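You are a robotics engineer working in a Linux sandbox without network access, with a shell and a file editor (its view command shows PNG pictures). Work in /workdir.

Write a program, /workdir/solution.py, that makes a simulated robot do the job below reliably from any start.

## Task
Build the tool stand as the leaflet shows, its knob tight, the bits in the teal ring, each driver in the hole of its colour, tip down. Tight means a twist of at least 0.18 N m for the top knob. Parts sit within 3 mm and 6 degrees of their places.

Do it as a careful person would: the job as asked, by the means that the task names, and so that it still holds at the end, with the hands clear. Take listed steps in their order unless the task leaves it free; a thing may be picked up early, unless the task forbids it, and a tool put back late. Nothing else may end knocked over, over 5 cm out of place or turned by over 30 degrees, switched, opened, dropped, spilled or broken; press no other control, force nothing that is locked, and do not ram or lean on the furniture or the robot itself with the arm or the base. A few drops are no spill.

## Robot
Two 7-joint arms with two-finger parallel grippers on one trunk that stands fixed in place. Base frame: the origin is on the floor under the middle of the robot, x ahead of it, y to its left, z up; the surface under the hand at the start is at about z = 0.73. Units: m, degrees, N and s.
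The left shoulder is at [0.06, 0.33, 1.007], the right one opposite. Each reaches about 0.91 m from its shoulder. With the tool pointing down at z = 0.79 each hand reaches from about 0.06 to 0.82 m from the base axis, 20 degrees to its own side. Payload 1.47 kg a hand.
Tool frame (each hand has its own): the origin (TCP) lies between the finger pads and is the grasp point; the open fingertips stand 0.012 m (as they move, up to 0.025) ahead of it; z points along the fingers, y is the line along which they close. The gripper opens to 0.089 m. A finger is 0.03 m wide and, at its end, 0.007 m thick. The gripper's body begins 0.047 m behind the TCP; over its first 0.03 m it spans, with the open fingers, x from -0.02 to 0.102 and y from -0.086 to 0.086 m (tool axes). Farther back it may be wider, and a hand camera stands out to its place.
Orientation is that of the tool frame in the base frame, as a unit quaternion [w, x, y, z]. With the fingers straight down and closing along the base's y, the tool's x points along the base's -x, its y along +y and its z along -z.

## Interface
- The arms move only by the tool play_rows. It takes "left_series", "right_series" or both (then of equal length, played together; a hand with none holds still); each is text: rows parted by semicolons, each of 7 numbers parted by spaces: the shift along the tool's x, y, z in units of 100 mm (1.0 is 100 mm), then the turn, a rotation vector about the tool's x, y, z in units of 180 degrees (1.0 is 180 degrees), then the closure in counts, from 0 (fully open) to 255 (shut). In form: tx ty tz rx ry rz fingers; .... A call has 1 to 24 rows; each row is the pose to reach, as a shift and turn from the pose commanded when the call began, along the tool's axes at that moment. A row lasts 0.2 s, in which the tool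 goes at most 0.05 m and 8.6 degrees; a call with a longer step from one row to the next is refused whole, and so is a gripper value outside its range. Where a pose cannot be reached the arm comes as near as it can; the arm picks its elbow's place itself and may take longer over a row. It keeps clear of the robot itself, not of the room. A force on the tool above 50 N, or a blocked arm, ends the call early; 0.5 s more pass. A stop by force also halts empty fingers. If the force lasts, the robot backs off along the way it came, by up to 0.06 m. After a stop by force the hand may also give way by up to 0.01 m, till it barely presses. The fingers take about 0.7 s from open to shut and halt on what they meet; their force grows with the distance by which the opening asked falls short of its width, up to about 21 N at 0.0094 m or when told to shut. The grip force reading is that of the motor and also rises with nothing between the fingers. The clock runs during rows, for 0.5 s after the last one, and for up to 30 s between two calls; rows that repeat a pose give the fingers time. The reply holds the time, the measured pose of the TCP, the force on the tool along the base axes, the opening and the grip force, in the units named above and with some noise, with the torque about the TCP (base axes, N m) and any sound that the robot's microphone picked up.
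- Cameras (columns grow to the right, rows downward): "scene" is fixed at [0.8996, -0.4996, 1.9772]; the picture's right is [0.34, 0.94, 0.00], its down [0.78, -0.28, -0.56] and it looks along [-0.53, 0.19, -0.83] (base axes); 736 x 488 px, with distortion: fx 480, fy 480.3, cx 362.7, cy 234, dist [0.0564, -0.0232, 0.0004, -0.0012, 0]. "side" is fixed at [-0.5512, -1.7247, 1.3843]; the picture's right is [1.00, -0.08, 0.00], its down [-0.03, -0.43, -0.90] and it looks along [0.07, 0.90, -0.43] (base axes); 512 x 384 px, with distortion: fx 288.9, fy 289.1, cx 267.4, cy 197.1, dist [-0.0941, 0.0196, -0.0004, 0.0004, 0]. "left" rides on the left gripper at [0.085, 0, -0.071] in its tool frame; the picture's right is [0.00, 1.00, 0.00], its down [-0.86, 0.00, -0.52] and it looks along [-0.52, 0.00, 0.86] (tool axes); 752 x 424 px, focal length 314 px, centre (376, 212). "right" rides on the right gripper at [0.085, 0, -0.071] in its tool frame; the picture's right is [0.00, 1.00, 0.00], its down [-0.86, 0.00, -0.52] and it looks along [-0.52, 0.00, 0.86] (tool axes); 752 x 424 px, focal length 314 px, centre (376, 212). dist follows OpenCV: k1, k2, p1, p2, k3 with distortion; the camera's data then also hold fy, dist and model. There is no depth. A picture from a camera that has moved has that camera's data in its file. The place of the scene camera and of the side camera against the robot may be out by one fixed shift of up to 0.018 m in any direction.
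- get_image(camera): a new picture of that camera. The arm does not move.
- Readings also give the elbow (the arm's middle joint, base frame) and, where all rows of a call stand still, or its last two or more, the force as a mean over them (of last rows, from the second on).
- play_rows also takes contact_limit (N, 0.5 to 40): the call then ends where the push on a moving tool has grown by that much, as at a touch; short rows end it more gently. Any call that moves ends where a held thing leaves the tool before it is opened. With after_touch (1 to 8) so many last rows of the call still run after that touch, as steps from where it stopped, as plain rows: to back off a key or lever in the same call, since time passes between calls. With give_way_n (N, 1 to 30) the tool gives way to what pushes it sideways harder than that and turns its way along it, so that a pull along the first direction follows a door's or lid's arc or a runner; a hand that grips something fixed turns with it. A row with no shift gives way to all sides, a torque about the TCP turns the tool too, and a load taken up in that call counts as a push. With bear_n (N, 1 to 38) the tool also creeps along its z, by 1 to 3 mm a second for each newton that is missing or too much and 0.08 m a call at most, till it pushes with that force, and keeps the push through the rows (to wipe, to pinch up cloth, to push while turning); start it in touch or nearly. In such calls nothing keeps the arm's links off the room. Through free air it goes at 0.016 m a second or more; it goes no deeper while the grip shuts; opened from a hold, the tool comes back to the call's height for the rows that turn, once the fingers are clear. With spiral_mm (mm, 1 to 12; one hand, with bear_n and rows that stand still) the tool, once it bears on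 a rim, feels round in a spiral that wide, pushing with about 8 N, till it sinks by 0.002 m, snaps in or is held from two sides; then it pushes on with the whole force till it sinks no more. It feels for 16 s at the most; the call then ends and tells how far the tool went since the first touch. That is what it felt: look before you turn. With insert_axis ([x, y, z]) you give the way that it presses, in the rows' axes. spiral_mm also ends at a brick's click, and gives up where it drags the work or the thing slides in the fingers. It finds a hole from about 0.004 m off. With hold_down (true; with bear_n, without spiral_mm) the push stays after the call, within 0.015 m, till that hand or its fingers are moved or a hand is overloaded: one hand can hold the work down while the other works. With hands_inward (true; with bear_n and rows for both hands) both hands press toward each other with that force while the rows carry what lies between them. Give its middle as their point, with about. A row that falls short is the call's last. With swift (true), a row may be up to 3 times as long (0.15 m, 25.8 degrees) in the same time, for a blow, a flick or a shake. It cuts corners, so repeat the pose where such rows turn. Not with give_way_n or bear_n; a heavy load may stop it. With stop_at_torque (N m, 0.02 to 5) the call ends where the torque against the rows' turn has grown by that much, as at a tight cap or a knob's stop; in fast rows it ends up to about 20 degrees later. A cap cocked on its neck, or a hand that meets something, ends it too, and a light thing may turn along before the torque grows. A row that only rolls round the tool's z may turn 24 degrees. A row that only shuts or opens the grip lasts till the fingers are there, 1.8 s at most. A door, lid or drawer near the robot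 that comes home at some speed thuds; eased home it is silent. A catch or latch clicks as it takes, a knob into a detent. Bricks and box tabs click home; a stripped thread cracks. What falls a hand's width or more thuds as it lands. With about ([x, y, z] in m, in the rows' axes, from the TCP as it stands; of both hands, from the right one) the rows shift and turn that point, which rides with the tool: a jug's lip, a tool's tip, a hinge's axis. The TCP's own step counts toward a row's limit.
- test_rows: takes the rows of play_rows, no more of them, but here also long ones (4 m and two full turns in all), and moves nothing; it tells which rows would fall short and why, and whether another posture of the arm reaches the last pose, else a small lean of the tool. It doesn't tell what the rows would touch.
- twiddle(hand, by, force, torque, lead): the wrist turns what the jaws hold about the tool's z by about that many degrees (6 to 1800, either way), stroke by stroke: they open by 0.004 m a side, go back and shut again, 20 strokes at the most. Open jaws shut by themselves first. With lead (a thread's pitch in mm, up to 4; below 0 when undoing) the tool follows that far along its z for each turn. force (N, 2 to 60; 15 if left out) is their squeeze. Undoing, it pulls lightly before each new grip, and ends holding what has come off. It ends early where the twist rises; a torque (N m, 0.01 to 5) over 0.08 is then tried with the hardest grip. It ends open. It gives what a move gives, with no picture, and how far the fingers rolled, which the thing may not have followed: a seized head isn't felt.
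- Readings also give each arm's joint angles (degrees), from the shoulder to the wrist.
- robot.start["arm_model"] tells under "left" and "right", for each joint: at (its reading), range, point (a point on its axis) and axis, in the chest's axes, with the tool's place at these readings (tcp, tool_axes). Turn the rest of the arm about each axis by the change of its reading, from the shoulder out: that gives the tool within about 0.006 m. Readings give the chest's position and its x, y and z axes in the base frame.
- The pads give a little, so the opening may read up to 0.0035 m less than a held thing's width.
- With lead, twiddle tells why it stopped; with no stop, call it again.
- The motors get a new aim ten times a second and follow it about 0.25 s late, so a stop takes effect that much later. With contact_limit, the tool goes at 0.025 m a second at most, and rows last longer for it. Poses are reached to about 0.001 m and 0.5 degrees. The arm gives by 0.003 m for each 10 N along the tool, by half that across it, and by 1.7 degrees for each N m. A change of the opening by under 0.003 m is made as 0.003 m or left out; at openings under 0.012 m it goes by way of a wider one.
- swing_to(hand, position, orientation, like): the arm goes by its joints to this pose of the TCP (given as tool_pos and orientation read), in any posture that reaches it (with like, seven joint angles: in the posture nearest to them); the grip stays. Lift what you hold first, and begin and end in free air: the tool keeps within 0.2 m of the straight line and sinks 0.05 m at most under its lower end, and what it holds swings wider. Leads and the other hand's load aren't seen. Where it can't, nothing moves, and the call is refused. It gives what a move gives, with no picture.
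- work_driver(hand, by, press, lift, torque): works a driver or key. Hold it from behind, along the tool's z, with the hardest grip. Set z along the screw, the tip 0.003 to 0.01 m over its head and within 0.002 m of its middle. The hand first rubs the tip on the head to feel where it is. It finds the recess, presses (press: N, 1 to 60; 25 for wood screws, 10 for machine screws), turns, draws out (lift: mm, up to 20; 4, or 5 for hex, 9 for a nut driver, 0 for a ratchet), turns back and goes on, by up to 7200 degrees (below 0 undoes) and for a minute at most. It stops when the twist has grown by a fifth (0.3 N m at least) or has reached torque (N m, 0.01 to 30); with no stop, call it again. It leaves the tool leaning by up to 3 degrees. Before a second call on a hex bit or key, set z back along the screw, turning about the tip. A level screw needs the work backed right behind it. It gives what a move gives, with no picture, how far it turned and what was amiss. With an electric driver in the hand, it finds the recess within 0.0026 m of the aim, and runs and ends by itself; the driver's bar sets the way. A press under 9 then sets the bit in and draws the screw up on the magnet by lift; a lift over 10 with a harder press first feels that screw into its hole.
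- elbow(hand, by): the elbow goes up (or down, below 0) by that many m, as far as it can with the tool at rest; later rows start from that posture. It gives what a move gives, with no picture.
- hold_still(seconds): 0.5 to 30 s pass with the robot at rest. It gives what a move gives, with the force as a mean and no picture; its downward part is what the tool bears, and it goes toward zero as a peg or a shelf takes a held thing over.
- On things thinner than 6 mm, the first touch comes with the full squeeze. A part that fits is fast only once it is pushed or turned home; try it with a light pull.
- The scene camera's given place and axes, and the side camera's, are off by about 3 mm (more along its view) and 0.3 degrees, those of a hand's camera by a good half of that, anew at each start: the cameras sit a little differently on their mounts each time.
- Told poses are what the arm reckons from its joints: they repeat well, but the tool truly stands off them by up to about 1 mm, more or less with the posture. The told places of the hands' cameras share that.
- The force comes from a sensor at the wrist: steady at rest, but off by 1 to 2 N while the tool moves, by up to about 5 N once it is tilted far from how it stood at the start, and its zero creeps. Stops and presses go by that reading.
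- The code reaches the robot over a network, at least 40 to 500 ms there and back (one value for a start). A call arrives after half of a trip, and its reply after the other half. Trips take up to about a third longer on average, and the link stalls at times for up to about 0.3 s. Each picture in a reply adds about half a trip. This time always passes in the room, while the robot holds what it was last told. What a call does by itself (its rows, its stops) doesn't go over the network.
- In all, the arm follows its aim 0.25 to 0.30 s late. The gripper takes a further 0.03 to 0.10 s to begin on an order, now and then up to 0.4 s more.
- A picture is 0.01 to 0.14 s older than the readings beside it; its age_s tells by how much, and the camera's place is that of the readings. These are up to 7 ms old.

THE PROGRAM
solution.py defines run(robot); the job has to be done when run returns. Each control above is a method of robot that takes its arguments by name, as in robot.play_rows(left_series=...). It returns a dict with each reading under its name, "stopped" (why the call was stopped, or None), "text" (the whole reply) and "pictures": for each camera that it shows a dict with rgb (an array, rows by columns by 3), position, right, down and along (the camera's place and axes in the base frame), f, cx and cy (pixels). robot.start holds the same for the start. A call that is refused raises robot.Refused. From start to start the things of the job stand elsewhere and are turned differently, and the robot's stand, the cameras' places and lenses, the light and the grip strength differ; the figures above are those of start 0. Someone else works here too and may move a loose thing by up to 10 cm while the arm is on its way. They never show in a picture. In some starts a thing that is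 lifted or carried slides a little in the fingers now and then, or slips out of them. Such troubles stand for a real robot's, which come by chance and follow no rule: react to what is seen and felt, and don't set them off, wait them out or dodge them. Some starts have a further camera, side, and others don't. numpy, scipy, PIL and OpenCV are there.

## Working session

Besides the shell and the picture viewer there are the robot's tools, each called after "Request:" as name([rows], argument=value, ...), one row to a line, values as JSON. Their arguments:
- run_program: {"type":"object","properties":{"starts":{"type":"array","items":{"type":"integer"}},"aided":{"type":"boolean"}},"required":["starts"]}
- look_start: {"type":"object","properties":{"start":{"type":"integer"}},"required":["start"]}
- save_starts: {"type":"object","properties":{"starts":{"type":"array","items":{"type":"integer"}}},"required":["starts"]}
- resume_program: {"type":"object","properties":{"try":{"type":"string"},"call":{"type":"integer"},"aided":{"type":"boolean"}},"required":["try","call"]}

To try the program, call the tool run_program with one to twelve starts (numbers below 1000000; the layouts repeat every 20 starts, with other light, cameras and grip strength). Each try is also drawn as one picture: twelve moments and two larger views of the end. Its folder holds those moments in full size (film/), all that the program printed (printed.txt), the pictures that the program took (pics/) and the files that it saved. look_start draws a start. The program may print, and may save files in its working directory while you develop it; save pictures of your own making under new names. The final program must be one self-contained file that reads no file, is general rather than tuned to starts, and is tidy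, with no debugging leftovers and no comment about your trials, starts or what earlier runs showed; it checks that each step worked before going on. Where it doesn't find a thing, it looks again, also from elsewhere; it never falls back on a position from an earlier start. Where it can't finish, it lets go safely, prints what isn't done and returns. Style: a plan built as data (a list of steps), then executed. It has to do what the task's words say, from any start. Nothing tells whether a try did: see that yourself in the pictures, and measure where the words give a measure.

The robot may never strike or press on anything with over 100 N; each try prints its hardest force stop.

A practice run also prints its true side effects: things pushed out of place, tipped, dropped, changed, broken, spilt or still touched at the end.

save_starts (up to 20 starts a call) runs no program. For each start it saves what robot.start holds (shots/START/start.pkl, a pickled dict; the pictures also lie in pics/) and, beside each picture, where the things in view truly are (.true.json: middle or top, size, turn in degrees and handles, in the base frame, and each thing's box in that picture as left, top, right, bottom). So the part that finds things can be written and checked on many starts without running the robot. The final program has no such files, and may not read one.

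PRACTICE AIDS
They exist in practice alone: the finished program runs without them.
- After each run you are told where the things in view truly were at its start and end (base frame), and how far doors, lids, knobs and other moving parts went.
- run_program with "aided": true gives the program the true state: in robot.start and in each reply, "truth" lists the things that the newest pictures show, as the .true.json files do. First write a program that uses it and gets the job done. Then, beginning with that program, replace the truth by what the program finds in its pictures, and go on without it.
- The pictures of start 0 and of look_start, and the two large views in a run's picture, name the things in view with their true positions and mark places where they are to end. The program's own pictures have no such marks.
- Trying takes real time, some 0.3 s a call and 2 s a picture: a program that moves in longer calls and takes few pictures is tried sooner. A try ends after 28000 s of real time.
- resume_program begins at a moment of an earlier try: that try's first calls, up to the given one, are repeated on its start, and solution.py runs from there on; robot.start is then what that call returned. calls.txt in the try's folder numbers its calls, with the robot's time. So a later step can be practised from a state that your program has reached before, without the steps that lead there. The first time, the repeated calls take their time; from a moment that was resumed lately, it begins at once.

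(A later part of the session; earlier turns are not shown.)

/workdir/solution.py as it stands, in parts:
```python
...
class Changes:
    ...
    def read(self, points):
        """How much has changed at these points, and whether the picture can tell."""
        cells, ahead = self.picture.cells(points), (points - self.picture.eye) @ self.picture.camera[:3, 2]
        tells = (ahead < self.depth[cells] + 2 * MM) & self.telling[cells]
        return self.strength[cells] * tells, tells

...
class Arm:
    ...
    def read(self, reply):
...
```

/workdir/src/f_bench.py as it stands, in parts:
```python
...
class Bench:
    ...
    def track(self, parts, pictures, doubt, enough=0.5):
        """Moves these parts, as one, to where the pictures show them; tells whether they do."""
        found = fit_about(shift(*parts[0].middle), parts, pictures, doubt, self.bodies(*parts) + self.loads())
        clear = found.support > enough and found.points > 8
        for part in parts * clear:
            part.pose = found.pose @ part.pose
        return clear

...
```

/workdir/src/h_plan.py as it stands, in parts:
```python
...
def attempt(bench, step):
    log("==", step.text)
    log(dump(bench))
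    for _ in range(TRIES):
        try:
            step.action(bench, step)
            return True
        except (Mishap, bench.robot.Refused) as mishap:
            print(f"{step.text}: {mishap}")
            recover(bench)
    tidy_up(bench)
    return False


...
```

```bash
cd /workdir && cat src/d_rods.py src/e_arm.py
```

```text
# ---------------------------------------------------------------- finding a fallen bit or driver

class Changes:
    """Where a picture differs from an earlier one from the same place, but for the things known to have moved."""

    def __init__(self, picture, earlier, bodies, moved, part):
        self.picture, self.depth = picture, picture.depth_of(bodies)
        behind = np.minimum(self.depth + 2 * MM, picture.depth_of([]))
        covered = np.pad(np.uint8(picture.depth_of(moved + picture.blockers) < behind)[2:-2, 2:-2], 2, constant_values=1)
        self.telling = cv2.dilate(covered, np.ones((5, 5))) == 0
        odd = self.difference(earlier, 2 * part.kind.radius * MM * picture.focal / 0.2)
        self.strength = np.clip(odd / (2 * np.percentile(odd, 80) + 0.03) - 0.3, 0, 1) * self.telling
        if part.colour is not None:
            self.strength *= np.sqrt(colour_match(picture.relative(picture.rgb), PALETTE[part.colour]))

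    def difference(self, earlier, width):
        """The change in tone at each pixel, without slight shifts and without changes of light over wide areas."""
        picture = self.picture
        places = earlier.project(picture.eye + picture.rays * self.depth[..., None])
        greys = [np.uint8(rgb.mean(-1)) for rgb in (picture.rgb, picture.sample(earlier.rgb, places))]
        flow = cv2.DISOpticalFlow_create(cv2.DISOPTICAL_FLOW_PRESET_MEDIUM).calc(*greys, None)
        changes = []
        for slip in (0, np.clip(flow, -4, 4)):
            now, before = np.log(picture.rgb + 20), np.log(picture.sample(earlier.rgb, places + slip) + 20)
            ratio = np.uint8(np.clip(128.5 + 128 * (now - before), 0, 255))
            now -= cv2.medianBlur(ratio, 2 * int(2.5 * width) + 1) / 128 - 1
            near = np.ones((3, 3))
            changes.append(np.abs(now - np.clip(now, cv2.erode(before, near), cv2.dilate(before, near))).max(-1))
        return np.minimum(*changes)

    def read(self, points):
        """How much has changed at these points, and whether the picture can tell."""
        cells, ahead = self.picture.cells(points), (points - self.picture.eye) @ self.picture.camera[:3, 2]
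        tells = (ahead < self.depth[cells] + 2 * MM) & self.telling[cells]
        return self.strength[cells] * tells, tells

    def merit(self, kind, middles, axes):
        """High where all along a rod's stout part has changed, but not on both sides of it or beyond its ends."""
        middles, half = middles[:, None], np.ptp(kind.stout) / 2 * MM * axes[:, None]
        across = np.cross(axes[:, None], unit(middles - self.picture.eye))
        line, aside = middles + np.linspace(-0.95, 0.95, 8)[:, None] * half, kind.radius * MM * unit(across)
        (one, tells), (other, _) = (self.read(line + side * aside) for side in (-0.45, 0.45))
        flanks = np.minimum(*(self.read(line[:, 1::2] + side * aside)[0] for side in (-2.5, 2.5)))
        beyond = self.read(middles + np.c_[[-1.35, 1.35]] * half)[0]
        size = np.linalg.norm(across[:, 0], axis=-1) + 0.15
        return size * (((one + other) / 2 - 0.35 * tells).mean(1) - 0.7 * flanks.mean(1) - 0.1 * beyond.mean(1))

    def suspects(self, height):
        """Points along the rays through the changes, from the surface behind them up to this height."""
        found = np.flatnonzero(self.strength > 0.5)
        found = found[::1 + len(found) // 8000]
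        depths = self.depth.ravel()[found, None] - np.arange(2 * MM, height, 3 * MM)
        return (self.picture.eye + self.picture.rays.reshape(-1, 1, 3)[found] * depths[..., None]).reshape(-1, 3)


def search_rod(kind, views, ground, allowed):
    """The merit, middle and axis of the likeliest rod that rests on the ground and shows in these views."""
    def merit(middles, axes):
        along = (np.linspace(0, kind.height, 7) - np.mean(kind.stout)) * MM
        points = middles[:, None] + np.r_[along, -along][:, None] * axes[:, None]
        afloat = np.maximum((points[..., 2] - ground(points)).min(1) - (kind.radius + 2) * MM, 0)
        return sum(view.merit(kind, middles, axes) for view in views) - afloat / 0.01 - 9 * ~allowed(middles)

    points = np.concatenate([view.suspects(0.7 * kind.height * MM + 0.01) for view in views])
    points = points[allowed(points)]
    agreement = sum(strength - 0.35 * tells for strength, tells in (view.read(points) for view in views))
    points = points[np.argsort(-agreement)[:20000]]
    points = points[np.sort(np.unique(np.round(points / (1.2 * kind.radius * MM)), axis=0, return_index=True)[1])][:600]
    axes = np.r_[directions_within(80, 70), np.c_[polar(1, np.arange(0, 180, 6)), np.zeros(30)]]
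    middles, axes = np.repeat(points, len(axes), 0), np.tile(axes, (len(points), 1))
    merits, found = merit(middles, axes), [(0.0, None, None)]
    length, chance = np.ptp(kind.stout) * MM, np.random.default_rng(0)
    while len(found) < 12 and np.any(merits > 0):
        middle, axis = middles[merits.argmax()], axes[merits.argmax()]
        merits[(np.linalg.norm(middles - middle, axis=1) < length / 2) & (np.abs(axes @ axis) > 0.7)] = 0
        for scale in (1, 0.6, 0.35, 0.2):
            noise = scale * np.r_[np.zeros((1, 7)), chance.normal(size=(300, 7))]
            tried = (middle + 0.6 * kind.radius * MM * noise[:, :3] + 0.15 * length * noise[:, 3:4] * axis,
                     unit(axis + 0.12 * noise[:, 4:]))
            rated = merit(*tried)
            middle, axis = (values[rated.argmax()] for values in tried)
        found.append((rated.max(), middle, axis))
    return max(found, key=lambda entry: entry[0])


def pose_along(point, axis, height):
    """The pose of a rod with this axis that has this height (mm) at the point; its y axis lies level."""
    pose = shift(*point) @ turn(Z, np.degrees(np.arctan2(axis[1], axis[0])))
    return pose @ turn(Y, np.degrees(np.arccos(np.clip(axis[2], -1, 1)))) @ shift(z=-height * MM)


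def directions_within(degrees, count):
    """Evenly spread directions within this angle of the vertical."""
    rises = np.linspace(1, np.cos(np.radians(degrees)), count)
    return np.c_[polar(np.sqrt(1 - rises[:, None] ** 2), 137.5 * np.arange(count)), rises]


class BitSpotter:
    """Gives the log odds that a picture shows a bit. Steel is faint, so many cues are summed along its axis.

    For each stretch of the axis (mm from the foot) WEIGHTS tells what these cues count: being in view; differing from
    the background; edges 1.1 mm to either side, and to both; the same at 2.2 mm; edges at 3.6 mm; a step along the axis;
    and a step that runs on to both sides.
    """
    PITCH = np.array([0.7, 0.36])
    WEIGHTS = {(-4.5, -1.5): (-2.3, -0.8, -1.9, -1.3, -1.3, -0.7, -0.1, 1.8, 0.4),
               (-1.0, 1.0): (-2.3, 1.2, -0.3, -0.7, 0.8, 2.4, -1.1, 3.1, -1.0),
               (1.4, 8.5): (-1.6, 0.2, 0.9, 1.6, 1.7, 3.1, -0.9, -3.7, -2.0),
               (9.0, 16.5): (-0.5, 1.0, 0.8, 0.8, 1.8, 2.6, -1.2, -4.5, -1.7),
               (17.0, 19.0): (-1.7, 0.5, 0.1, -0.4, 1.1, 1.0, -1.1, 1.8, -0.5),
               (19.5, 26.5): (-2.5, 2.1, 3.5, 4.1, -0.2, -1.3, -2.8, -1.8, -0.7),
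               (27.0, 29.0): (-1.6, 1.5, 0.6, 0.8, -1.1, -0.7, -2.0, 2.5, -1.2),
               (29.5, 32.5): (-0.5, -1.6, -1.7, 1.2, -1.1, 1.0, -0.6, 0.6, 0.1)}

    def __init__(self, picture, others):
        """The other rods, the fingers, and all holes and screws are left out of account."""
        plain = [body for body in others if not body.kind.is_rod]
        depth = picture.depth_of(plain)
        known = np.uint8(picture.depth_of(others + picture.blockers) < depth)
        for body in plain:
            for *place, z, radius in body.shape.marks:
                rim = carry(body.pose, np.c_[polar(radius, np.arange(0, 360, 30)) + place, np.full(12, z)])
                if picture.shows(rim[:1] + 0.5 * MM * Z, plain).any():
                    cv2.fillConvexPoly(known, np.int32(picture.project(rim).round()), 1)
        self.picture = picture
        self.layers = np.dstack([np.log(picture.rgb + 20), np.float32(depth * (cv2.dilate(known, np.ones((3, 3))) == 0))])
        heights = BIT.height / 2 + self.PITCH[0] * np.arange(-27, 28)
        stretches = np.array([(low < heights) & (heights < high) for low, high in self.WEIGHTS])
        self.kernels = np.transpose(list(self.WEIGHTS.values())) @ (stretches / stretches.sum(1, keepdims=True))

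    def odds(self, axis, middles):
        """The odds of bits with this axis at these middles; the picture may be out by about a millimetre."""
        picture, centre = self.picture, middles.mean(0)
        across = np.cross(axis, unit(centre - picture.eye))
        size, across = np.linalg.norm(across), unit(across)
        sights, normal = middles - picture.eye, np.cross(axis, across)
        places = picture.eye + sights * ((centre - picture.eye) @ normal / (sights @ normal))[:, None] - centre
        places = places @ np.c_[axis, across] / (self.PITCH * MM)
        reach = np.minimum(np.abs(places).max(0) + (31, 19), 90).astype(int)
        lengths, widths = (np.arange(-count, count + 1) * step * MM for count, step in zip(reach, self.PITCH))
        points = centre + lengths[:, None, None] * axis + widths[:, None] * across
        pixels = picture.project(points)
        patch = picture.sample(self.layers, pixels)
        clear = picture.inside(pixels) & ((points - picture.eye) @ picture.camera[:3, 2] < patch[..., 3] + 3 * MM)
        odds = np.sqrt(size) * sum(cv2.filter2D(np.float32(cue * clear), -1, kernel, borderType=cv2.BORDER_CONSTANT)
                                   for cue, kernel in zip(self.cues(patch[..., :3]), self.kernels))
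        for sigma in (0.8, 0.6) / self.PITCH:
            odds = np.max([np.roll(odds, step, 0) - 0.5 * (step / sigma) ** 2 for step in range(-4, 5)], 0).T
        return np.maximum(picture.sample(np.float32(odds), (places + reach)[None, :, ::-1])[0, :, 0], -5)

    def cues(self, tones):
        """The cues at each place of a patch whose columns run along the axis."""
        def sides(layer, distance):
            return np.array([np.roll(layer, side * round(distance / self.PITCH[1]), 1) for side in (-1, 1)])

        def soft(value, half):
            return value / (value + half)

        smooth, (along, across) = cv2.blur(tones, (1, 3)), np.gradient(tones, axis=(0, 1))
        flanks, core = sides(cv2.blur(smooth, (2, 1)), 3.6), np.array([smooth, *sides(smooth, 0.7)])
        differs = np.linalg.norm(core - np.clip(core, flanks.min(0), flanks.max(0)), axis=-1).max(0)
        edges, steps = soft(np.linalg.norm(cv2.blur(across, (1, 5)), axis=-1), 0.015), np.linalg.norm(along, axis=-1)
        thin, stout, wide = (sides(edges, distance) for distance in (1.1, 2.2, 3.6))
        return [1, soft(differs, 0.06), thin.mean(0), thin.min(0), stout.mean(0), stout.min(0), wide.mean(0),
                soft(cv2.blur(steps, (7, 1)), 0.02), soft(sides(steps, 3.6).min(0), 0.02)]


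def bits_in_holes(holes, lean):
    """The ways for a bit to stand in these holes, as prior odds, axis and middles."""
    pivots = np.array([carry(hole, 4 * MM * Z) for hole in holes])
    return [(2 + 30 * (axis[2] - 1), axis, pivots + (BIT.height / 2 - 4) * MM * axis)
            for axis in directions_within(lean, 1 + lean ** 2 // 6) if holes]


def bits_at_rest(near, relief):
    """The ways for a bit to stand, lie or lean near this point, as prior odds, axis and middles."""
    level = np.c_[polar(1, np.arange(0, 360, 5)), np.zeros(72)]
    slanting = [axis for axis in directions_within(180, 700) if 0.12 < abs(axis[2]) < 0.99]
    along, ways = np.linspace(-0.5, 0.5, 8)[:, None] * BIT.height * MM, []
    for prior, axes, reach, spacing in ((0, [Z], 20, 0.5), (0, level, 14, 0.6), (-4, slanting, 12, 0.8)):
        places = grid(near, *[(-reach * MM, reach * MM)] * 2, spacing * MM)
        for axis in axes:
            belly = places[:, None] + along * axis - 2.1 * MM * np.hypot(*axis[:2]) * Z
            rise = (relief.under(belly, -2 * MM) - belly[..., 2]).max(1, keepdims=True)
            borne = belly[..., 2] + rise - relief.under(belly, 4 * MM) < 1.5 * MM
            stays = (borne[:, :4].any(1) & borne[:, 4:].any(1)) | (axis[2] == 1)
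            ways.append((prior, axis, (places + rise * Z)[stays & (np.abs(TABLE + rise[:, 0] - near[2]) < 0.022)]))
    return ways


def odds_of_change(kind, middles, axis, changes):
    """What it adds to the log odds of rods with these middles that the bench has, or has not, changed there."""
    stouts = middles + (np.mean(kind.stout) - kind.height / 2) * MM * axis
    merits = sum(view.merit(kind, stouts, np.tile(axis, (len(stouts), 1))) for view in changes)
    return np.maximum(7 * (merits - 1), -4) if changes else np.zeros(len(stouts))


def likeliest_bit(spotters, ways, changes=(), suspect=None):
    """The best of these ways for a bit to be, with its log odds. A clear change at the suspect outweighs poor cues."""
    fits = [Fit(None, -np.inf)]
    for prior, axis, middles in ways:
        if len(middles) and spotters:
            odds = sum(spotter.odds(axis, middles) for spotter in spotters)
            if changes:
                likely = (odds > odds.max() - 2) | (np.linalg.norm(middles - suspect, axis=1) < 5 * MM)
                middles, odds = middles[likely], odds[likely]
                odds = np.maximum(odds, odds / 5) + odds_of_change(BIT, middles, axis, changes)
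            fits.append(Fit(pose_along(middles[odds.argmax()], axis, BIT.height / 2), prior + odds.max()))
    return max(fits, key=lambda found: found.support)


def likeliest_driver(guesses, pictures, others, changes=(), slides=(0, -8, 8, -16, 16)):
    """The best fit of a driver from these poses, each also slid along its axis; its support is given as log odds."""
    fits = []
    for guess, slide in itertools.product(guesses, slides):
        body = Body(DRIVER.shape, guess @ shift(z=slide * MM))
        found = fit_about(body.pose @ shift(z=np.mean(DRIVER.stout) * MM), [body], pictures, (2, 2, 4, 3, 3, 0.01), others)
        pose = found.pose @ body.pose
        change = odds_of_change(DRIVER, carry(pose, [DRIVER.height / 2 * MM * Z]), pose[:3, 2], changes)[0]
        fits.append(Fit(pose, 40 * (found.support - 0.52) + change))
    return max(fits, key=lambda found: found.support)


# ---------------------------------------------------------------- arms

class Mishap(Exception):
    """A step did not go as planned; it may be tried again."""


def between(start, end, sweep=None, stride=0.04, twist=8.0):
    """Evenly spaced poses from after the start to the end, turning by sweep about the vertical."""
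    if sweep is None:
        sweep = wrapped(heading_of(end) - heading_of(start))
    rest = step_between(start, turn(Z, -sweep) @ end)[3:]
    way = end[:3, 3] - start[:3, 3]
    count = int(np.ceil(max(np.linalg.norm(way) / stride, np.hypot(sweep, np.degrees(np.linalg.norm(rest))) / twist, 0.5)))
    poses = []
    for share in np.arange(1, count + 1) / count:
        pose = turn(Z, share * sweep) @ nudged(start, np.r_[0, 0, 0, share * rest])
        pose[:3, 3] = start[:3, 3] + share * way
        poses.append(pose)
    return poses


class Arm:
    """An arm with its hand. While it has a load, hold is that part's pose in the tool's frame."""

    def __init__(self, robot, side):
        self.robot, self.side = robot, side
        self.sense = 1 if side == "left" else -1
        self.shoulder = np.array([0.06, 0.33 * self.sense, 1.007])
        self.rest_pose = tool_at((0.30, 0.42 * self.sense, 1.04), 55 * self.sense)
        self.closure, self.mount = 0, CAMERA_MOUNT
        self.load, self.grip, self.hold = None, None, None
        self.bias = np.zeros(3)
        self.first_shot = robot.start["pictures"][side]
        self.read(robot.start)

    def read(self, reply):
        w, x, y, z = reply[f"{self.side}_orientation"]
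        self.reported = np.array(reply[f"{self.side}_tool_pos"])
        self.pose = shift(*self.reported + self.bias)
        self.pose[:3, :3] = Rotation.from_quat([x, y, z, w]).as_matrix()
        self.opening = reply[f"{self.side}_opening"]
        self.force = np.array(reply[f"{self.side}_wrist_force"])
        self.torque = np.array(reply[f"{self.side}_wrist_torque"])
        self.joints = reply[f"{self.side}_joint angles"]
        return reply

    def shoot(self):
        return self.robot.get_image(camera=self.side)["pictures"][self.side]

    def look(self):
        picture = Picture(self.shoot(), self.mount, self.opening)
        self.pose = picture.tool
        self.bias += 0.3 * (self.pose[:3, 3] - self.reported - self.bias)
        return picture

    def view_at(self, tool):
        return View(tool, self.first_shot, self.mount, FULL_OPENING)

    def outline(self, *openings):
        """Points all over the hand as it is and at these openings, and over its load, in the tool's frame."""
        points = [hand_points(opening) for opening in (self.opening, *openings)]
        return np.concatenate(points + ([carry(self.hold, self.load.shape.points)] if self.load else []))

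    def rows(self, poses):
        steps, before = [], np.zeros(3)
        for pose in poses:
            step = step_between(self.pose, pose)
            twins = step[3:] + np.outer([0, -2 * np.pi, 2 * np.pi], unit(step[3:]))
            before = twins[np.linalg.norm(twins - before, axis=1).argmin()]
            steps.append(np.r_[step[:3], before])
        series = "; ".join(" ".join(f"{value:.6f}" for value in (*step[:3] * 10, *step[3:] / np.pi))
                           + f" {self.closure}" for step in steps)
        return {f"{self.side}_series": series}

    def follow(self, poses, **options):
        """Plays poses; returns why the arm stopped early, or None."""
        for first in range(0, len(poses), 24):
            batch = poses[first:first + 24]
            reply = self.read(self.robot.play_rows(**self.rows(batch), **options))
            if reply["stopped"]:
                return reply["stopped"]
            if "out of reach" in reply["text"] and distance_between(self.pose, batch[-1]) > 3 * MM:
                return "out of reach"
        return None

    def move(self, *poses, stride=0.04, **options):
        """Goes in straight lines through these poses."""
        legs = [between(a, b, stride=stride) for a, b in zip([self.pose, *poses], poses)]
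        return self.follow(sum(legs, []), **options)

    def set_opening(self, opening):
        self.closure = int(np.clip(round(255 * (1 - opening / FULL_OPENING)), 0, 255))

    def open_to(self, opening):
        self.set_opening(opening)
        self.follow([self.pose] * 2)

    @property
    def still_holds(self):
        return self.opening > (1.2 if self.load.kind is BIT else 0.5 * self.grip.width) * MM

    def swing(self, tool):
        """Goes to a pose high in the air and ends with the elbow up and the wrist at ease."""
        like = [-self.sense * self.bearing(tool), -20, 0, 130, 0, 70, self.winding(tool) - 175]
        orientation = np.roll(Rotation.from_matrix(tool[:3, :3]).as_quat(), 1)
        try:
            self.read(self.robot.swing_to(hand=self.side, position=tool[:3, 3].tolist(),
                                          orientation=orientation.tolist(), like=[float(angle) for angle in like]))
        except self.robot.Refused:
            self.move(tool)

    def can_follow(self, poses):
        picked = [poses[k] for k in np.unique(np.linspace(0, len(poses) - 1, 24).round().astype(int))]
        try:
            return "fall short" not in self.robot.test_rows(**self.rows(picked))["text"]
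        except self.robot.Refused:
            return False

    def bearing(self, tool):
        wrist = carry(tool, (0, 0, -0.247)) - self.shoulder
        return np.degrees(np.arctan2(wrist[1], wrist[0]))

    def winding(self, tool, near=175):
        """The wrist's turn at a pose: about 0 to 360 degrees from one of its stops to the other."""
        return near + wrapped(self.sense * (heading_of(tool) - self.bearing(tool)) - near)

    @property
    def wound(self):
        return self.winding(self.pose, self.joints[6] + 175)

    @property
    def askew(self):
        """How far the shoulder has drifted from the posture with the elbow up, in degrees."""
        return abs(self.joints[0] + self.sense * self.bearing(self.pose))

    def sweep(self, start, end, wound):
        """The turn about the vertical between two poses that keeps the wrist off its stops."""
        return self.sense * (self.winding(end) - wound) + self.bearing(end) - self.bearing(start)

    def strain(self, tool):
        """How awkward a pose is for this arm; infinite where it is out of reach."""
        toward = self.shoulder - carry(tool, (0, 0, -0.247))
        span = np.linalg.norm(toward - 0.076 * unit(toward - tool[:3, 2] * (toward @ tool[:3, 2])))
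        if not 0.15 < span < 0.644:
            return np.inf
        wound = self.winding(tool)
        if not 6 < wound < 335:
            return np.inf
        return (max(0, span - 0.59) / 0.025) ** 2 + (max(0, 0.25 - span) / 0.04) ** 2 \
            + (max(0, 25 - wound) / 20) ** 2 + max(0, wound - 60) / 200 + (max(0, -self.sense * tool[1, 3]) / 0.14) ** 2
```

```bash
cd /workdir && cat sm.sh lg.sh v/inject.py v/names.py v/fin.py; ls runs | tail -12
```

```text
#!/bin/bash
# summary of a run: mishaps, finder lines, timing
P="runs/$1*"; [ -f runs/$1/log.txt ] && P=runs/$1; for d in $P; do [ -f $d/log.txt ] || continue; echo "## $d $(grep -E '^real' $d/log.txt)"
awk '/^==/{step=$0; sub(/== /,"",step)} / pic /{ if (match($0,/TRUE \[.*/)) t=substr($0,RSTART)} /left the tool/&&/#/&&!/PRINT/{print "SLIP", step, $1,$3,$5,$6,$7, substr($0,index($0,"stopped in"),18)} /^(DROP|suspect|PRINT|spiral|stand moved)/{print} /^found/{print $0, t; t=""} /Error|Traceback/{print} /^INSPECT/{i=1;s="";next} i&&/^    (bit|driver)/{s=s" "$3} END{print "INSPECT" s}' $d/log.txt | sed 's/np.float64//g; s/PRINT [^:]*:/!!/; s/  */ /g; s/; the commanded.*//; s/stopped on its way.*/slip/' | cut -c1-${W:-150}; done
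#!/bin/bash
# lg.sh RUN START from to : compact log
awk -v a="$2" -v b="$3" '$0~a{p=1} p{print} p&&b!=""&&$0~b{exit}' runs/$1/log.txt | sed 's/np.float64//g; s/ F\[/ F[/; s/stopped in //; s/(right hand)//; s/(left hand)//' | cut -c1-${W:-150}
# fault injection: each listed part is let fall once on its first carry
_rng=np.random.default_rng(globals().get('SEED',1)); _done=set(); _fly=Bench.fly
def _fly2(s, arm, end, opening=None):
    p=arm.load
    if p is None or p.name in _done or not any(p.name.startswith(w) for w in DROPS) or _rng.uniform()>globals().get('RATE',1):
        if p is not None: _done.add(p.name)
        return _fly(s, arm, end, opening)
    _done.add(p.name)
    poses=s.way_to(arm,end); k=max(0,min(21,int(len(poses)*_rng.uniform(*globals().get('SPAN',(0.1,0.8))))))
    rows=arm.rows(poses[:k+2]); key=list(rows)[0]; c=int(255*(1-(arm.grip.width+14)/88.8))
    rr=[r if i<k else r.rsplit(' ',1)[0]+f' {c}' for i,r in enumerate(rows[key].split(';'))]
    arm.read(s.robot.play_rows(**{key:';'.join(rr)})); arm.open_to(0)
    log("DROP",p.name,((poses[k]@arm.hold)[:3,3]-s.post)/MM)
    raise Mishap("dropped on purpose")
Bench.fly=_fly2
ROUNDS=1
# crude undefined-name check
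import ast,builtins,sys
t=ast.parse(open('/workdir/solution.py').read()); D=set(dir(builtins))
for n in ast.walk(t):
    if isinstance(n,(ast.FunctionDef,ast.ClassDef)): D.add(n.name)
    elif isinstance(n,ast.Name) and not isinstance(n.ctx,ast.Load): D.add(n.id)
    elif isinstance(n,ast.arg): D.add(n.arg)
    elif isinstance(n,ast.alias): D.add((n.asname or n.name).split('.')[0])
    elif isinstance(n,ast.ExceptHandler): D.add(n.name)
U={n.id for n in ast.walk(t) if isinstance(n,ast.Name) and isinstance(n.ctx,ast.Load)}|{n.attr for n in ast.walk(t) if isinstance(n,ast.Attribute)}
print('undefined',{n.id for n in ast.walk(t) if isinstance(n,ast.Name)}-D)
print('unused',{n.name for n in ast.walk(t) if isinstance(n,(ast.FunctionDef,ast.ClassDef))}-U-{'__init__','run','__getattr__'})
import pickle,glob,sys,numpy as np
for d in sorted(glob.glob('/workdir/runs/'+sys.argv[1]+'*')):
    ps=sorted(glob.glob(d+'/p[0-9]*.pkl'),key=lambda f:int(f.split('/p')[-1][:-4]))
    if not ps: continue
    seen={}
    for f in ps[-25:]:
        e=pickle.load(open(f,'rb'))
        for t in e['truth'] or []:
            c=np.array(t['centre'])
            k=next((k for k in seen if k[0]==t['name'] and np.linalg.norm(np.array(k[1])-c)<0.008),None)
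            if k: del seen[k]
            seen[(t['name'],tuple(c))]=t
    post=e['world']['base'][0][:3,3]
    def near(t): return np.linalg.norm(np.array(t['centre'])[:2]-post[:2])<0.07
    print(d.split('/')[-1],'bits',[(t['tilt'],round(t['centre'][2]*1000)) for t in seen.values() if 'spare' in t['name'] and near(t) and t['centre'][2]<0.853],'drv',[t['tilt'] for t in seen.values() if 'driver' in t['name'] and near(t) and t['centre'][2]<0.82])
028_start42
028_start43
028_start44
028_start47
028_start51
029_start60
029_start61
029_start62
029_start63
029_start64
029_start65
030_start65
```

```bash
cd /workdir && cp -r src v/src_ctx10_a && python3 - <<'E'
import re
p='src/f_bench.py'; s=open(p).read()
s=s.replace('''        """Moves these parts, as one, to where the pictures show them; tells whether they do."""
        found =''','''        """Moves these parts, as one, to where the pictures show them; tells whether they do."""
        if not pictures:
            return False
        found =''')
open(p,'w').write(s)
p='src/h_plan.py'; s=open(p).read()
s=s.replace("except (Mishap, bench.robot.Refused) as mishap:","except (Mishap, ValueError, bench.robot.Refused) as mishap:")
open(p,'w').write(s)
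E
python3 build.py final && python3 v/names.py && grep -n "log(\|SC\b" solution.py | head; wc solution.py; awk 'length>130' solution.py | wc -l
```

```text
undefined set()
unused set()
492:WELL_DISC = Kind(well_disc_shape(), (0.09, 0.13, -0.8), 28, 64, from_above(32, 11, [-27]), from_above(32, 11), keyed=True)
493:COLOUR_DISC = Kind(colour_disc_shape(), (0.1, 0.11, 0.14), 22, 64, from_above(32, 8.5), keyed=True)
575:        self.white = np.log(np.median(self.rgb, (0, 1)) + 4)
582:            self.white = np.median(np.log(self.sample(self.rgb, self.project(spots)) + 4), 0)
587:        red, green, blue = np.moveaxis(np.log(rgb + 4) - self.white, -1, 0)
816:            now, before = np.log(picture.rgb + 20), np.log(picture.sample(earlier.rgb, places + slip) + 20)
918:        self.layers = np.dstack([np.log(picture.rgb + 20), np.float32(depth * (cv2.dilate(known, np.ones((3, 3))) == 0))])
1279:LOOSE_PARTS = {"well disc": WELL_DISC, "colour disc": COLOUR_DISC, "teal ring": BIT_RING,
  2560  15463 126116 solution.py
7
```

```bash
cd /workdir && cat src/a_geometry.py src/b_parts.py
```

```text
import itertools
from collections import Counter
from dataclasses import dataclass, field
from functools import cached_property, lru_cache, partial

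import cv2
import numpy as np
from scipy.optimize import linear_sum_assignment
from scipy.spatial.transform import Rotation

MM = 0.001
X, Y, Z = np.eye(3)
TABLE = 0.73


# ---------------------------------------------------------------- frames

def shift(x=0.0, y=0.0, z=0.0):
    frame = np.eye(4)
    frame[:3, 3] = x, y, z
    return frame


def turn(axis, degrees):
    frame = np.eye(4)
    frame[:3, :3] = cv2.Rodrigues(np.asarray(axis, float) * np.radians(degrees))[0]
    return frame


def inverse(frame):
    return cv2.invert(frame)[1]


def carry(frame, points):
    return np.asarray(points, float) @ frame[:3, :3].T + frame[:3, 3]


def nudged(frame, step):
    """The frame after a shift and a rotation vector (radians), both along its own axes."""
    change = shift(*step[:3])
    change[:3, :3] = cv2.Rodrigues(step[3:])[0]
    return frame @ change


def step_between(a, b):
    """The nudge that takes frame a to frame b."""
    change = inverse(a) @ b
    return np.concatenate([change[:3, 3], cv2.Rodrigues(change[:3, :3])[0][:, 0]])


def yaw_of(frame):
    return np.degrees(np.arctan2(frame[1, 0] - frame[0, 1], frame[0, 0] + frame[1, 1]))


def lean_of(frame):
    return np.degrees(np.arccos(np.clip(frame[2, 2], -1, 1)))


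def wrapped(degrees, period=360):
    return (degrees + period / 2) % period - period / 2


def raised(pose, by):
    return shift(z=by) @ pose


def distance_between(a, b):
    return np.linalg.norm((a - b)[:3, 3])


def polar(radius, degrees):
    return radius * np.stack([np.cos(np.radians(degrees)), np.sin(np.radians(degrees))], -1)


def grid(middle, xs, ys, spacing):
    """Places on the table, within these ranges round a middle."""
    x, y = np.meshgrid(np.arange(*xs, spacing) + middle[0], np.arange(*ys, spacing) + middle[1])
    return np.c_[x.ravel(), y.ravel(), np.full(x.size, TABLE)]


def unit(vectors):
    return vectors / (np.linalg.norm(vectors, axis=-1, keepdims=True) + 1e-12)


# ---------------------------------------------------------------- shapes

class Shape:
    """Convex solids, and the edges that a camera sees of them. Lengths are given in mm.

    An edge's sign is +1 where it is known to be darker on the inside, else 0.
    """

    def __init__(self):
        self.solids, self.corners, self.rods, self.marks = [], [], [], []
        self.edges, self.spots = np.zeros((0, 8)), np.zeros((0, 3))
        self.turning = False

    def _add(self, points, tangents, sign):
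        rows = np.c_[points * MM, unit(tangents), np.tile([sign, self.turning], (len(points), 1))]
        self.edges = np.r_[self.edges, rows]
        return self

    def begin_turning(self):
        """The edges added from here on tell how a round thing is turned."""
        self.turning = True
        return self

    def patch(self, radius, z, at=(0, 0)):
        """Spots that have the thing's own colour."""
        self.spots = np.r_[self.spots, np.c_[polar(radius, np.arange(0, 360, 30)) + at, np.full(12, z)] * MM]
        return self

    def line(self, a, b, sign=0, spacing=2.5):
        a, b = np.array(a, float), np.array(b, float)
        count = int(np.clip(np.linalg.norm(b - a) / spacing, 3, 30))
        points = a + np.outer((np.arange(count) + 1) / (count + 1), b - a)
        return self._add(points, np.tile(b - a, (count, 1)), sign)

    def loop(self, outline, z, sign=0, spacing=2.5):
        for a, b in zip(outline, np.roll(outline, -1, 0)):
            self.line((*a, z), (*b, z), sign, spacing)
        return self

    def circle(self, radius, z, at=(0, 0), sign=0):
        count = min(12 + 12 * int(radius / 6.8), 72)
        angles = np.arange(count) * 360 / count
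        return self._add(np.c_[polar(radius, angles) + at, np.full(count, z)],
                         np.c_[polar(1, angles + 90), np.zeros(count)], sign)

    def mark(self, radius, z, at):
        """A round hole, screw or ring of paint in an otherwise plain face."""
        self.marks.append(np.array([*at, z, radius]) * MM)
        return self

    def block(self, outline, bottom, top):
        """A solid prism without edges; its outline runs anticlockwise."""
        outline = np.array(outline, float)
        sides = unit(np.roll(outline, -1, 0) - outline)
        normals = np.c_[sides[:, 1], -sides[:, 0], np.zeros(len(sides))]
        offsets = np.r_[np.sum(normals[:, :2] * outline, 1), top, -bottom] * MM
        self.solids.append((np.r_[normals, [Z, -Z]], offsets))
        self.corners.append(np.array([(*corner, z) for corner in outline for z in (bottom, top)]) * MM)
        return self

    def prism(self, outline, bottom, top):
        for corner in outline:
            self.line((*corner, bottom), (*corner, top))
        return self.block(outline, bottom, top).loop(outline, bottom).loop(outline, top)

    def rod(self, radius, bottom, top, at=(0, 0)):
        """A solid cylinder with its two side contours."""
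        self.rods.append(np.array([*at, radius, bottom, top]) * MM)
        return self.block(polar(radius, np.arange(0, 360, 18)) + at, bottom, top)

    def cylinder(self, radius, bottom, top, at=(0, 0)):
        return self.rod(radius, bottom, top, at).circle(radius, bottom, at).circle(radius, top, at)

    @cached_property
    def points(self):
        """Points in and on the solids, for checking that there is room for the shape."""
        points = []
        for corners in self.corners:
            bottom, top, middle = corners[0::2], corners[1::2], corners.mean(0) * (1, 1, 0)
            for share in np.linspace(0, 1, 2 + int((top - bottom)[0, 2] / 0.008)):
                layer = bottom + share * (top - bottom)
                points += [middle + (layer - middle) * (scale, scale, 1) for scale in (1, 0.7, 0.35)]
        return np.concatenate(points)

    def seen_from(self, eye):
        """All edge points for an eye at this place, as rows of point, tangent, sign and turning mark."""
        rows = [self.edges]
        for x, y, radius, bottom, top in self.rods:
            distance = np.hypot(eye[0] - x, eye[1] - y)
            if distance < 1.5 * radius:
                continue
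            toward = np.degrees(np.arctan2(eye[1] - y, eye[0] - x))
            count = int(np.clip((top - bottom) / (1.5 * MM), 1, 30))
            heights = bottom + (top - bottom) * (np.arange(count) + 0.5) / count
            for side in (-1, 1):
                spot = polar(radius, toward + side * np.degrees(np.arccos(radius / distance))) + (x, y)
                rows.append(np.c_[np.tile(spot, (count, 1)), heights, np.tile([0, 0, 1, 0, 0], (count, 1))])
        return np.concatenate(rows)

    @cached_property
    def spheres(self):
        """A middle and a radius round each solid."""
        return np.reshape([(*corners.mean(0), np.linalg.norm(corners - corners.mean(0), axis=1).max())
                           for corners in self.corners], (-1, 4))

    def hides(self, eye, points, skin=0.35 * MM):
        hidden, middles = np.zeros(len(points), bool), self.spheres[:, :3] - eye
        near = np.sum(middles ** 2, 1) - (unit(points - eye) @ middles.T) ** 2 < self.spheres[:, 3] ** 2
        for k in np.flatnonzero(near.any(0)):
            (normals, offsets), some = self.solids[k], np.flatnonzero(near[:, k] & ~hidden)
            height = normals @ points[some].T - offsets[:, None] + skin
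            rate = normals @ (eye - points[some]).T
            crossing = -height / np.where(rate == 0, 1e-12, rate)
            enters = np.where(rate < 0, crossing, 0).max(0)
            hidden[some] = np.maximum(enters, 0) < np.minimum(np.where(rate >= 0, crossing, 1).min(0), 1)
        return hidden


def rectangle(x0, x1, y0, y1):
    return [(x0, y0), (x1, y0), (x1, y1), (x0, y1)]


@dataclass(eq=False)
class Body:
    shape: Shape
    pose: np.ndarray = None

    def hides(self, eye, points):
        local = inverse(self.pose)
        return self.shape.hides(carry(local, eye), carry(local, points))


class Group:
    """Bodies that keep their places in a common frame; it can be fitted like one shape."""

    def __init__(self, bodies, frame):
        self.members = [Body(body.shape, inverse(frame) @ body.pose) for body in bodies]

    def seen_from(self, eye):
        rows = []
        for member in self.members:
            edges = member.shape.seen_from(carry(inverse(member.pose), eye))
            rows.append(np.c_[carry(member.pose, edges[:, :3]), edges[:, 3:6] @ member.pose[:3, :3].T, edges[:, 6:]])
        return np.concatenate(rows)

    def hides(self, eye, points):
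        return np.any([member.hides(eye, points) for member in self.members], 0)


# ---------------------------------------------------------------- the hand

DOWN = turn(Y, 180)
CAMERA_MOUNT = shift(0.0851, 0, -0.0705) @ turn(Y, -31.14) @ turn(Z, 90)
PIXEL_ORIGIN = -0.5
FULL_OPENING = 0.0888


def tool_at(place, heading=0.0, tilt=0.0):
    return shift(*place) @ turn(Z, heading) @ turn(Y, tilt) @ DOWN


def heading_of(tool):
    """How far a tool is turned about the vertical; at 0 its camera is on the robot's side."""
    return np.degrees(np.arctan2(-tool[0, 1], tool[1, 1]))


def slant_of(tool):
    """How far a tool is from pointing straight down."""
    return 180 - lean_of(tool)


def fingertip(opening):
    """How far the fingertips stand ahead of the TCP; they swing on links 55 mm long."""
    return np.sqrt(0.055 ** 2 - (opening / 2 - 0.010) ** 2) - 0.03


def finger_boxes(opening):
    """Pads, ribs and links as x0, x1, y0, y1, z0, z1 in mm along the tool's axes."""
    gap, tip = opening / 2 / MM, fingertip(opening) / MM
    boxes = [(-15.5, 15.5, gap, gap + 7, tip - 40, tip), (-8, 8, gap, gap + 14, tip - 40, tip - 10.5),
             (-19, 19, gap + 2, gap + 22, tip - 62, tip - 36.5), (-12, 12, gap + 2, 0.71 * gap + 55, tip - 92, tip - 53.5)]
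    return boxes + [(x0, x1, -y1, -y0, z0, z1) for x0, x1, y0, y1, z0, z1 in boxes]


def finger_shape(opening):
    """The fingers as they block the view, a little oversize."""
    shape = Shape()
    for x0, x1, y0, y1, z0, z1 in finger_boxes(opening):
        shape.block(rectangle(x0 - 2, x1 + 2, y0 - 1, y1 + 1), z0, z1)
    return shape


def open_finger_outline():
    shape = Shape()
    for side in (-1, 1):
        inner, outer = side * 44.4, side * 51.05
        shape.line((-14.7, inner, -17), (-14.7, inner, 10), spacing=1.5)
        shape.line((-14, inner, 11.15), (14, inner, 11.15), spacing=1.5)
        shape.line((15.9, outer, 1), (15.9, outer, 11), spacing=1)
        shape.line((15.9, side * 46.4, 9.7), (15.9, outer, 9.7), spacing=1)
    return shape


def hand_boxes(opening):
    """The fingers, the gripper's body, the box on its side, the wrist, the camera and its bracket."""
    return finger_boxes(opening) + [(-24, 28, -53, 53, -80, -46), (-56, -30, -17, 17, -117, -78), (-37, 38, -50, 50, -200, -80),
                                    (73, 103, -15, 15, -97, -60), (103, 111, -15, 15, -88, -68), (36, 85, -7, 7, -125, -85)]


@lru_cache
def hand_points(opening):
    """Points all over the hand, in the tool's frame."""
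    points = []
    for box in hand_boxes(opening):
        spacing = 5 if box[5] > 0 else 8 if box[5] > -40 else 11
        axes = [np.linspace(a, b, 1 + int(np.ceil((b - a) / spacing))) for a, b in zip(box[::2], box[1::2])]
        lattice = np.stack(np.meshgrid(*axes), -1).reshape(-1, 3)
        points.append(lattice[np.any((lattice == box[::2]) | (lattice == box[1::2]), 1)])
    return np.concatenate(points) * MM


def distance_from_hand(opening, points):
    """How near these points of the tool's frame come to the hand."""
    boxes = np.array(hand_boxes(opening))[:, None] * MM
    outside = np.maximum(np.maximum(boxes[..., ::2] - points, points - boxes[..., 1::2]), 0)
    return np.linalg.norm(outside, axis=-1).min()


# ---------------------------------------------------------------- the kit (mm)

KEYWAY = [(-6.05, -10.1), (6.05, -6.0), (6.05, 6.0), (-6.05, 10.1)]
POST = [(-5.85, -9.8), (5.85, -5.9), (5.85, 5.9), (-5.85, 9.8)]
BASE_TOP, STUD_TOP = 17.5, 127.5
DRIVER_HOLES = polar(53, np.arange(0, 360, 45))
BIT_HOLES = polar(31, np.arange(0, 360, 60))
RACK_BITS = [(0, 25 * (k - 2.5)) for k in range(6)]
RACK_DRIVERS = [(x, 36 * (k - 1.5)) for x in (79, 115) for k in range(4)]
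RACK_FLOOR, BIT_SEAT, DRIVER_SEAT = 4, 4, -53.6
KNOB_THREAD, KNOB_PITCH, KNOB_TORQUE = 5.9, 1.0, 0.26
LEAFLET_SLOPE = 60


def base_shape():
    shape = Shape().rod(58, 0, 14).circle(58, 0).circle(58, 14.3).circle(55, BASE_TOP).rod(55, 14, BASE_TOP)
    shape.prism(POST, BASE_TOP, 106.7).rod(3.7, 116, STUD_TOP).circle(3.1, STUD_TOP)
    return shape.block(0.75 * np.array(POST), 106.7, 116).patch(35, BASE_TOP)


def rack_shape():
    shape = Shape().prism(rectangle(61, 133, -72, 72), RACK_FLOOR, 52).prism(rectangle(-13, 13, -72, 72), 0, 11.8)
    shape.block(rectangle(-13, 133, -72, 72), 0, RACK_FLOOR)
    for y in (-72, 72):
        shape.line((13, y, RACK_FLOOR), (61, y, RACK_FLOOR))
    for place in RACK_BITS:
        shape.circle(3.3, 11.8, place).mark(3.3, 11.8, place)
    for place in RACK_DRIVERS:
        shape.mark(6, 52, place)
    for y in (-54, 54):
        shape.mark(3, RACK_FLOOR, (37, y))
    return shape.patch(18, RACK_FLOOR, (37, 0))


def leaflet_shape():
    """The lowest row of the leaflet's pictures; x runs up the sheet."""
    shape = Shape().loop(rectangle(10, 98, -200, 0), 0, spacing=8).loop(rectangle(10, 98, 0, 200), 0, spacing=8)
    for radius in (7.5, 20.5, 34):
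        shape.circle(radius, 0, (50, -101))
    return shape.patch(12, 0, (50, -101))


def disc_shape(radius, thickness, height):
    shape = Shape().rod(radius, 0, thickness - 0.5).circle(radius, 0).circle(radius, thickness)
    return shape.cylinder(15.5, thickness, height).patch(0.65 * radius, thickness)


def well_disc_shape():
    shape = disc_shape(64, 8.8, 27.8).begin_turning().loop(KEYWAY, 27.8, sign=1, spacing=1.5)
    for place in DRIVER_HOLES:
        shape.circle(3.0, 8.4, place, sign=1).mark(3.2, 8.8, place)
    return shape


def colour_disc_shape():
    shape = disc_shape(63.5, 6, 21.8).begin_turning().loop(KEYWAY, 21.8, sign=1, spacing=1.5)
    for place in DRIVER_HOLES:
        shape.circle(9.8, 6, place).circle(6.4, 6, place).mark(9.8, 6, place)
    return shape


def bit_ring_shape():
    shape = disc_shape(38.95, 10, 21.8).begin_turning().loop(KEYWAY, 21.8, sign=1, spacing=1.5)
    for place in BIT_HOLES:
        shape.circle(2.35, 9.8, place, sign=1).mark(2.8, 10, place)
    return shape


def spacer_shape():
    return Shape().cylinder(15.9, 0, 29.8).circle(11.4, 29.8, sign=1).patch(13.7, 29.8)


def knob_shape():
    return Shape().cylinder(15, 0, 2.6).rod(8, 2.6, 9.6).cylinder(12.8, 9.6, 21.6).patch(7, 21.6).patch(11, 12)


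def bit_shape():
    return Shape().cylinder(2.15, 0, 18).rod(1.4, 18, 25).rod(1.0, 25, 28)


def driver_shape():
    shape = Shape().rod(1.35, 3, 25).rod(2.6, 26.5, 29).rod(3.6, 30.5, 33).rod(4.4, 37, 111).cylinder(5.9, 111, 122)
    return shape.patch(4.4, 85)


@dataclass(frozen=True)
class Grip:
    """A way to hold a part where it is this wide: the point of its axis at this height lies between the pads, this far
    off their middle and this deep behind their tips. The tool is tilted against the axis, rolled and leant by so many
    degrees, and the fingers come with so much spare opening."""
    width: float
    height: float
    tilt: float = 0
    offset: float = 0
    depth: float = 0
    cost: float = 0
    roll: float = 0
    lean: float = 0
    spare: float = 0

    def grasp(self, about):
        """The tool's pose in the part's frame, when it is turned so far about the part's axis."""
        on_axis = tool_at((0, 0, self.height * MM), about, self.tilt) @ turn(Z, self.roll) @ turn(Y, self.lean)
        return on_axis @ shift(-self.offset * MM, 0, self.depth * MM - fingertip(self.width * MM))

    @property
    def gape(self):
        return min(self.release + (0 if self.width < 15 or self.spare else 0.01), FULL_OPENING)

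    @property
    def release(self):
        return min((self.width + self.spare + 8) * MM, FULL_OPENING)

    def hand(self, opening):
        """Points all over the hand, both shut on the part and at this opening."""
        return np.r_[hand_points(self.width * MM), hand_points(opening)]


def from_above(width, reach, tilts=(0, -15), offsets=(0,)):
    """Grips in which the fingers come down over a part's top, their lowest corner to this height."""
    return [Grip(width, reach + (15.5 + np.sign(tilt) * offset) * abs(np.sin(np.radians(tilt))), tilt, offset,
                 cost=abs(tilt) / 10 + (offset / 9) ** 2) for tilt in tilts for offset in offsets]


def from_aside(width, heights, depths, leans):
    """Grips across a lying rod, square on with the pads' tips or aslant with their lower corner."""
    return [Grip(width, height, side * (90 + lean), -side * np.sign(lean) * (15.5 - depth), depth, abs(lean) / 10 + 4 / depth)
            for height in heights for depth in depths for lean in leans for side in (-1, 1)]


def aslant(width, height, tilts):
    """Grips in which a stout part can be turned over by a right angle between two touches of the table."""
    return [Grip(width, height, side * tilt, offset, 4, 1) for tilt in tilts for side in (-1, 1) for offset in (-4, 0, 4)]


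def by_the_ends(length):
    """Grips with a pad on either end of a short rod."""
    return [Grip(length, length / 2, 90, offset, depth, 6 / depth, 90, spare=4)
            for offset, depth in ((0, 1.5), (13, 1.5), (-13, 1.5), (14.2, 1.1), (-14.2, 1.1))]


def askew(width, length):
    """Grips that meet a short lying rod at an angle and may turn it as they shut."""
    pinches = [(0, offset, 1.5) for offset in (0, -7, 7, -10, 10, -12.5, 12.5, -14, 14)]
    pinches += [(side * lean, -side * 14.1, 1.4) for lean in (12, 25, 40, 55) for side in (-1, 1)]
    return [Grip(width, length / 2, 90, offset, depth, abs(lean) / 15 + (offset / 6) ** 2 + spare / 8, roll, lean, spare)
            for roll in range(-168, 180, 12) for spare in [round(length * abs(np.sin(np.radians(roll))))] if spare
            for lean, offset, depth in pinches]


@dataclass(frozen=True, eq=False)
class Kind:
    """A kind of part. Its frame has the origin in the middle of its foot and z along its axis.

    It is put in place with one of its grips, the tool at most slant degrees off its axis; odd grips only pick it up,
    and crude grips only get it out of a tight spot.
    leans are the angles at which it stays on a table. A rod is found by the stout stretch of its axis.
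    """
    shape: Shape
    colour: tuple
    height: float
    radius: float
    grips: list = ()
    odd_grips: list = ()
    leans: tuple = (0, 180)
    keyed: bool = False
    slant: float = 35
    stout: tuple = None
    crude_grips: list = ()

    @property
    def is_rod(self):
        return self.stout is not None


ANY_WAY = (0, 90, -90, 180)
BASE = Kind(base_shape(), (0.1, 0.12, -0.85), STUD_TOP, 58)
RACK = Kind(rack_shape(), (0.09, 0.15, -0.7), 52, 100)
LEAFLET = Kind(leaflet_shape(), (-0.65, 0.26, -0.3), 0, 200)
WELL_DISC = Kind(well_disc_shape(), (0.09, 0.13, -0.8), 28, 64, from_above(32, 11, [-27]), from_above(32, 11), keyed=True)
COLOUR_DISC = Kind(colour_disc_shape(), (0.1, 0.11, 0.14), 22, 64, from_above(32, 8.5), keyed=True)
BIT_RING = Kind(bit_ring_shape(), (-0.65, 0.26, 0.0), 22, 39, from_above(32, 12),
                [Grip(77.5, 8, 180), Grip(77.5, 4, 160, 0, 2), Grip(77.5, 4, -160, 0, 2)], keyed=True)
SPACER = Kind(spacer_shape(), (0.1, 0.06, 0.4), 30, 16, from_above(32, 16), aslant(32, 22, (30, 40, 50, 60)), ANY_WAY)
KNOB = Kind(knob_shape(), (0.4, -1.0, -0.1), 22, 15, from_above(26, 6.5, [0]),
            aslant(26, 18, (30, 38, 52, 60)) + aslant(30, 3, (120, 130, 140, 150)), ANY_WAY, slant=8)
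BIT = Kind(bit_shape(), None, 28, 2.3, from_above(4.5, 11, [0], (-5, 5, -9, 9, -13, 13)),
           from_aside(4.5, (-8, 9, 26), (1.5, 3), [0]) + from_aside(4.5, (4, 14), (1.1, 2.5), (-45, -25, 25, 45))
           + from_above(4.5, 3, (0, -20, 20), (-13, 13)) + by_the_ends(28), (90, -90, 0), stout=(0, 25),
           crude_grips=askew(4.5, 28))
DRIVER = Kind(driver_shape(), None, 122, 5.2, from_above(11.5, 101.5, (0, -15, 15, -30)),
              from_aside(9, (54, 66, 78, 92), (3.5, 7), [0]) + from_aside(9, (46, 60, 74, 88), (2.5, 6), (-40, -20, 20, 40))
              + from_aside(11.5, [120], (3.5, 7), [0]) + from_aside(11.5, [116], (2.5, 6), (-40, -20, 20, 40))
              + from_above(11.5, 101.5, (30, -45, 45)), (90, -90), stout=(30, 111))
TIP_PINCHES, BIT_TIP = [Grip(4.5, 22, 0, offset, cost=abs(offset) / 7, spare=8) for offset in (0, -7, 7)], 3.4

PALETTE = {"red": (1.3, 0.1, -1.3), "orange": (0.75, -0.8, -0.5), "yellow": (0.25, -1.3, -0.1),
           "green": (-0.85, -0.55, -0.2), "blue": (-0.42, 0.77, -0.8), "purple": (0.68, 0.9, -1.2),
           "white": (0.08, 0.07, 0.1), "black": (0.1, 0.05, -1.2)}
```

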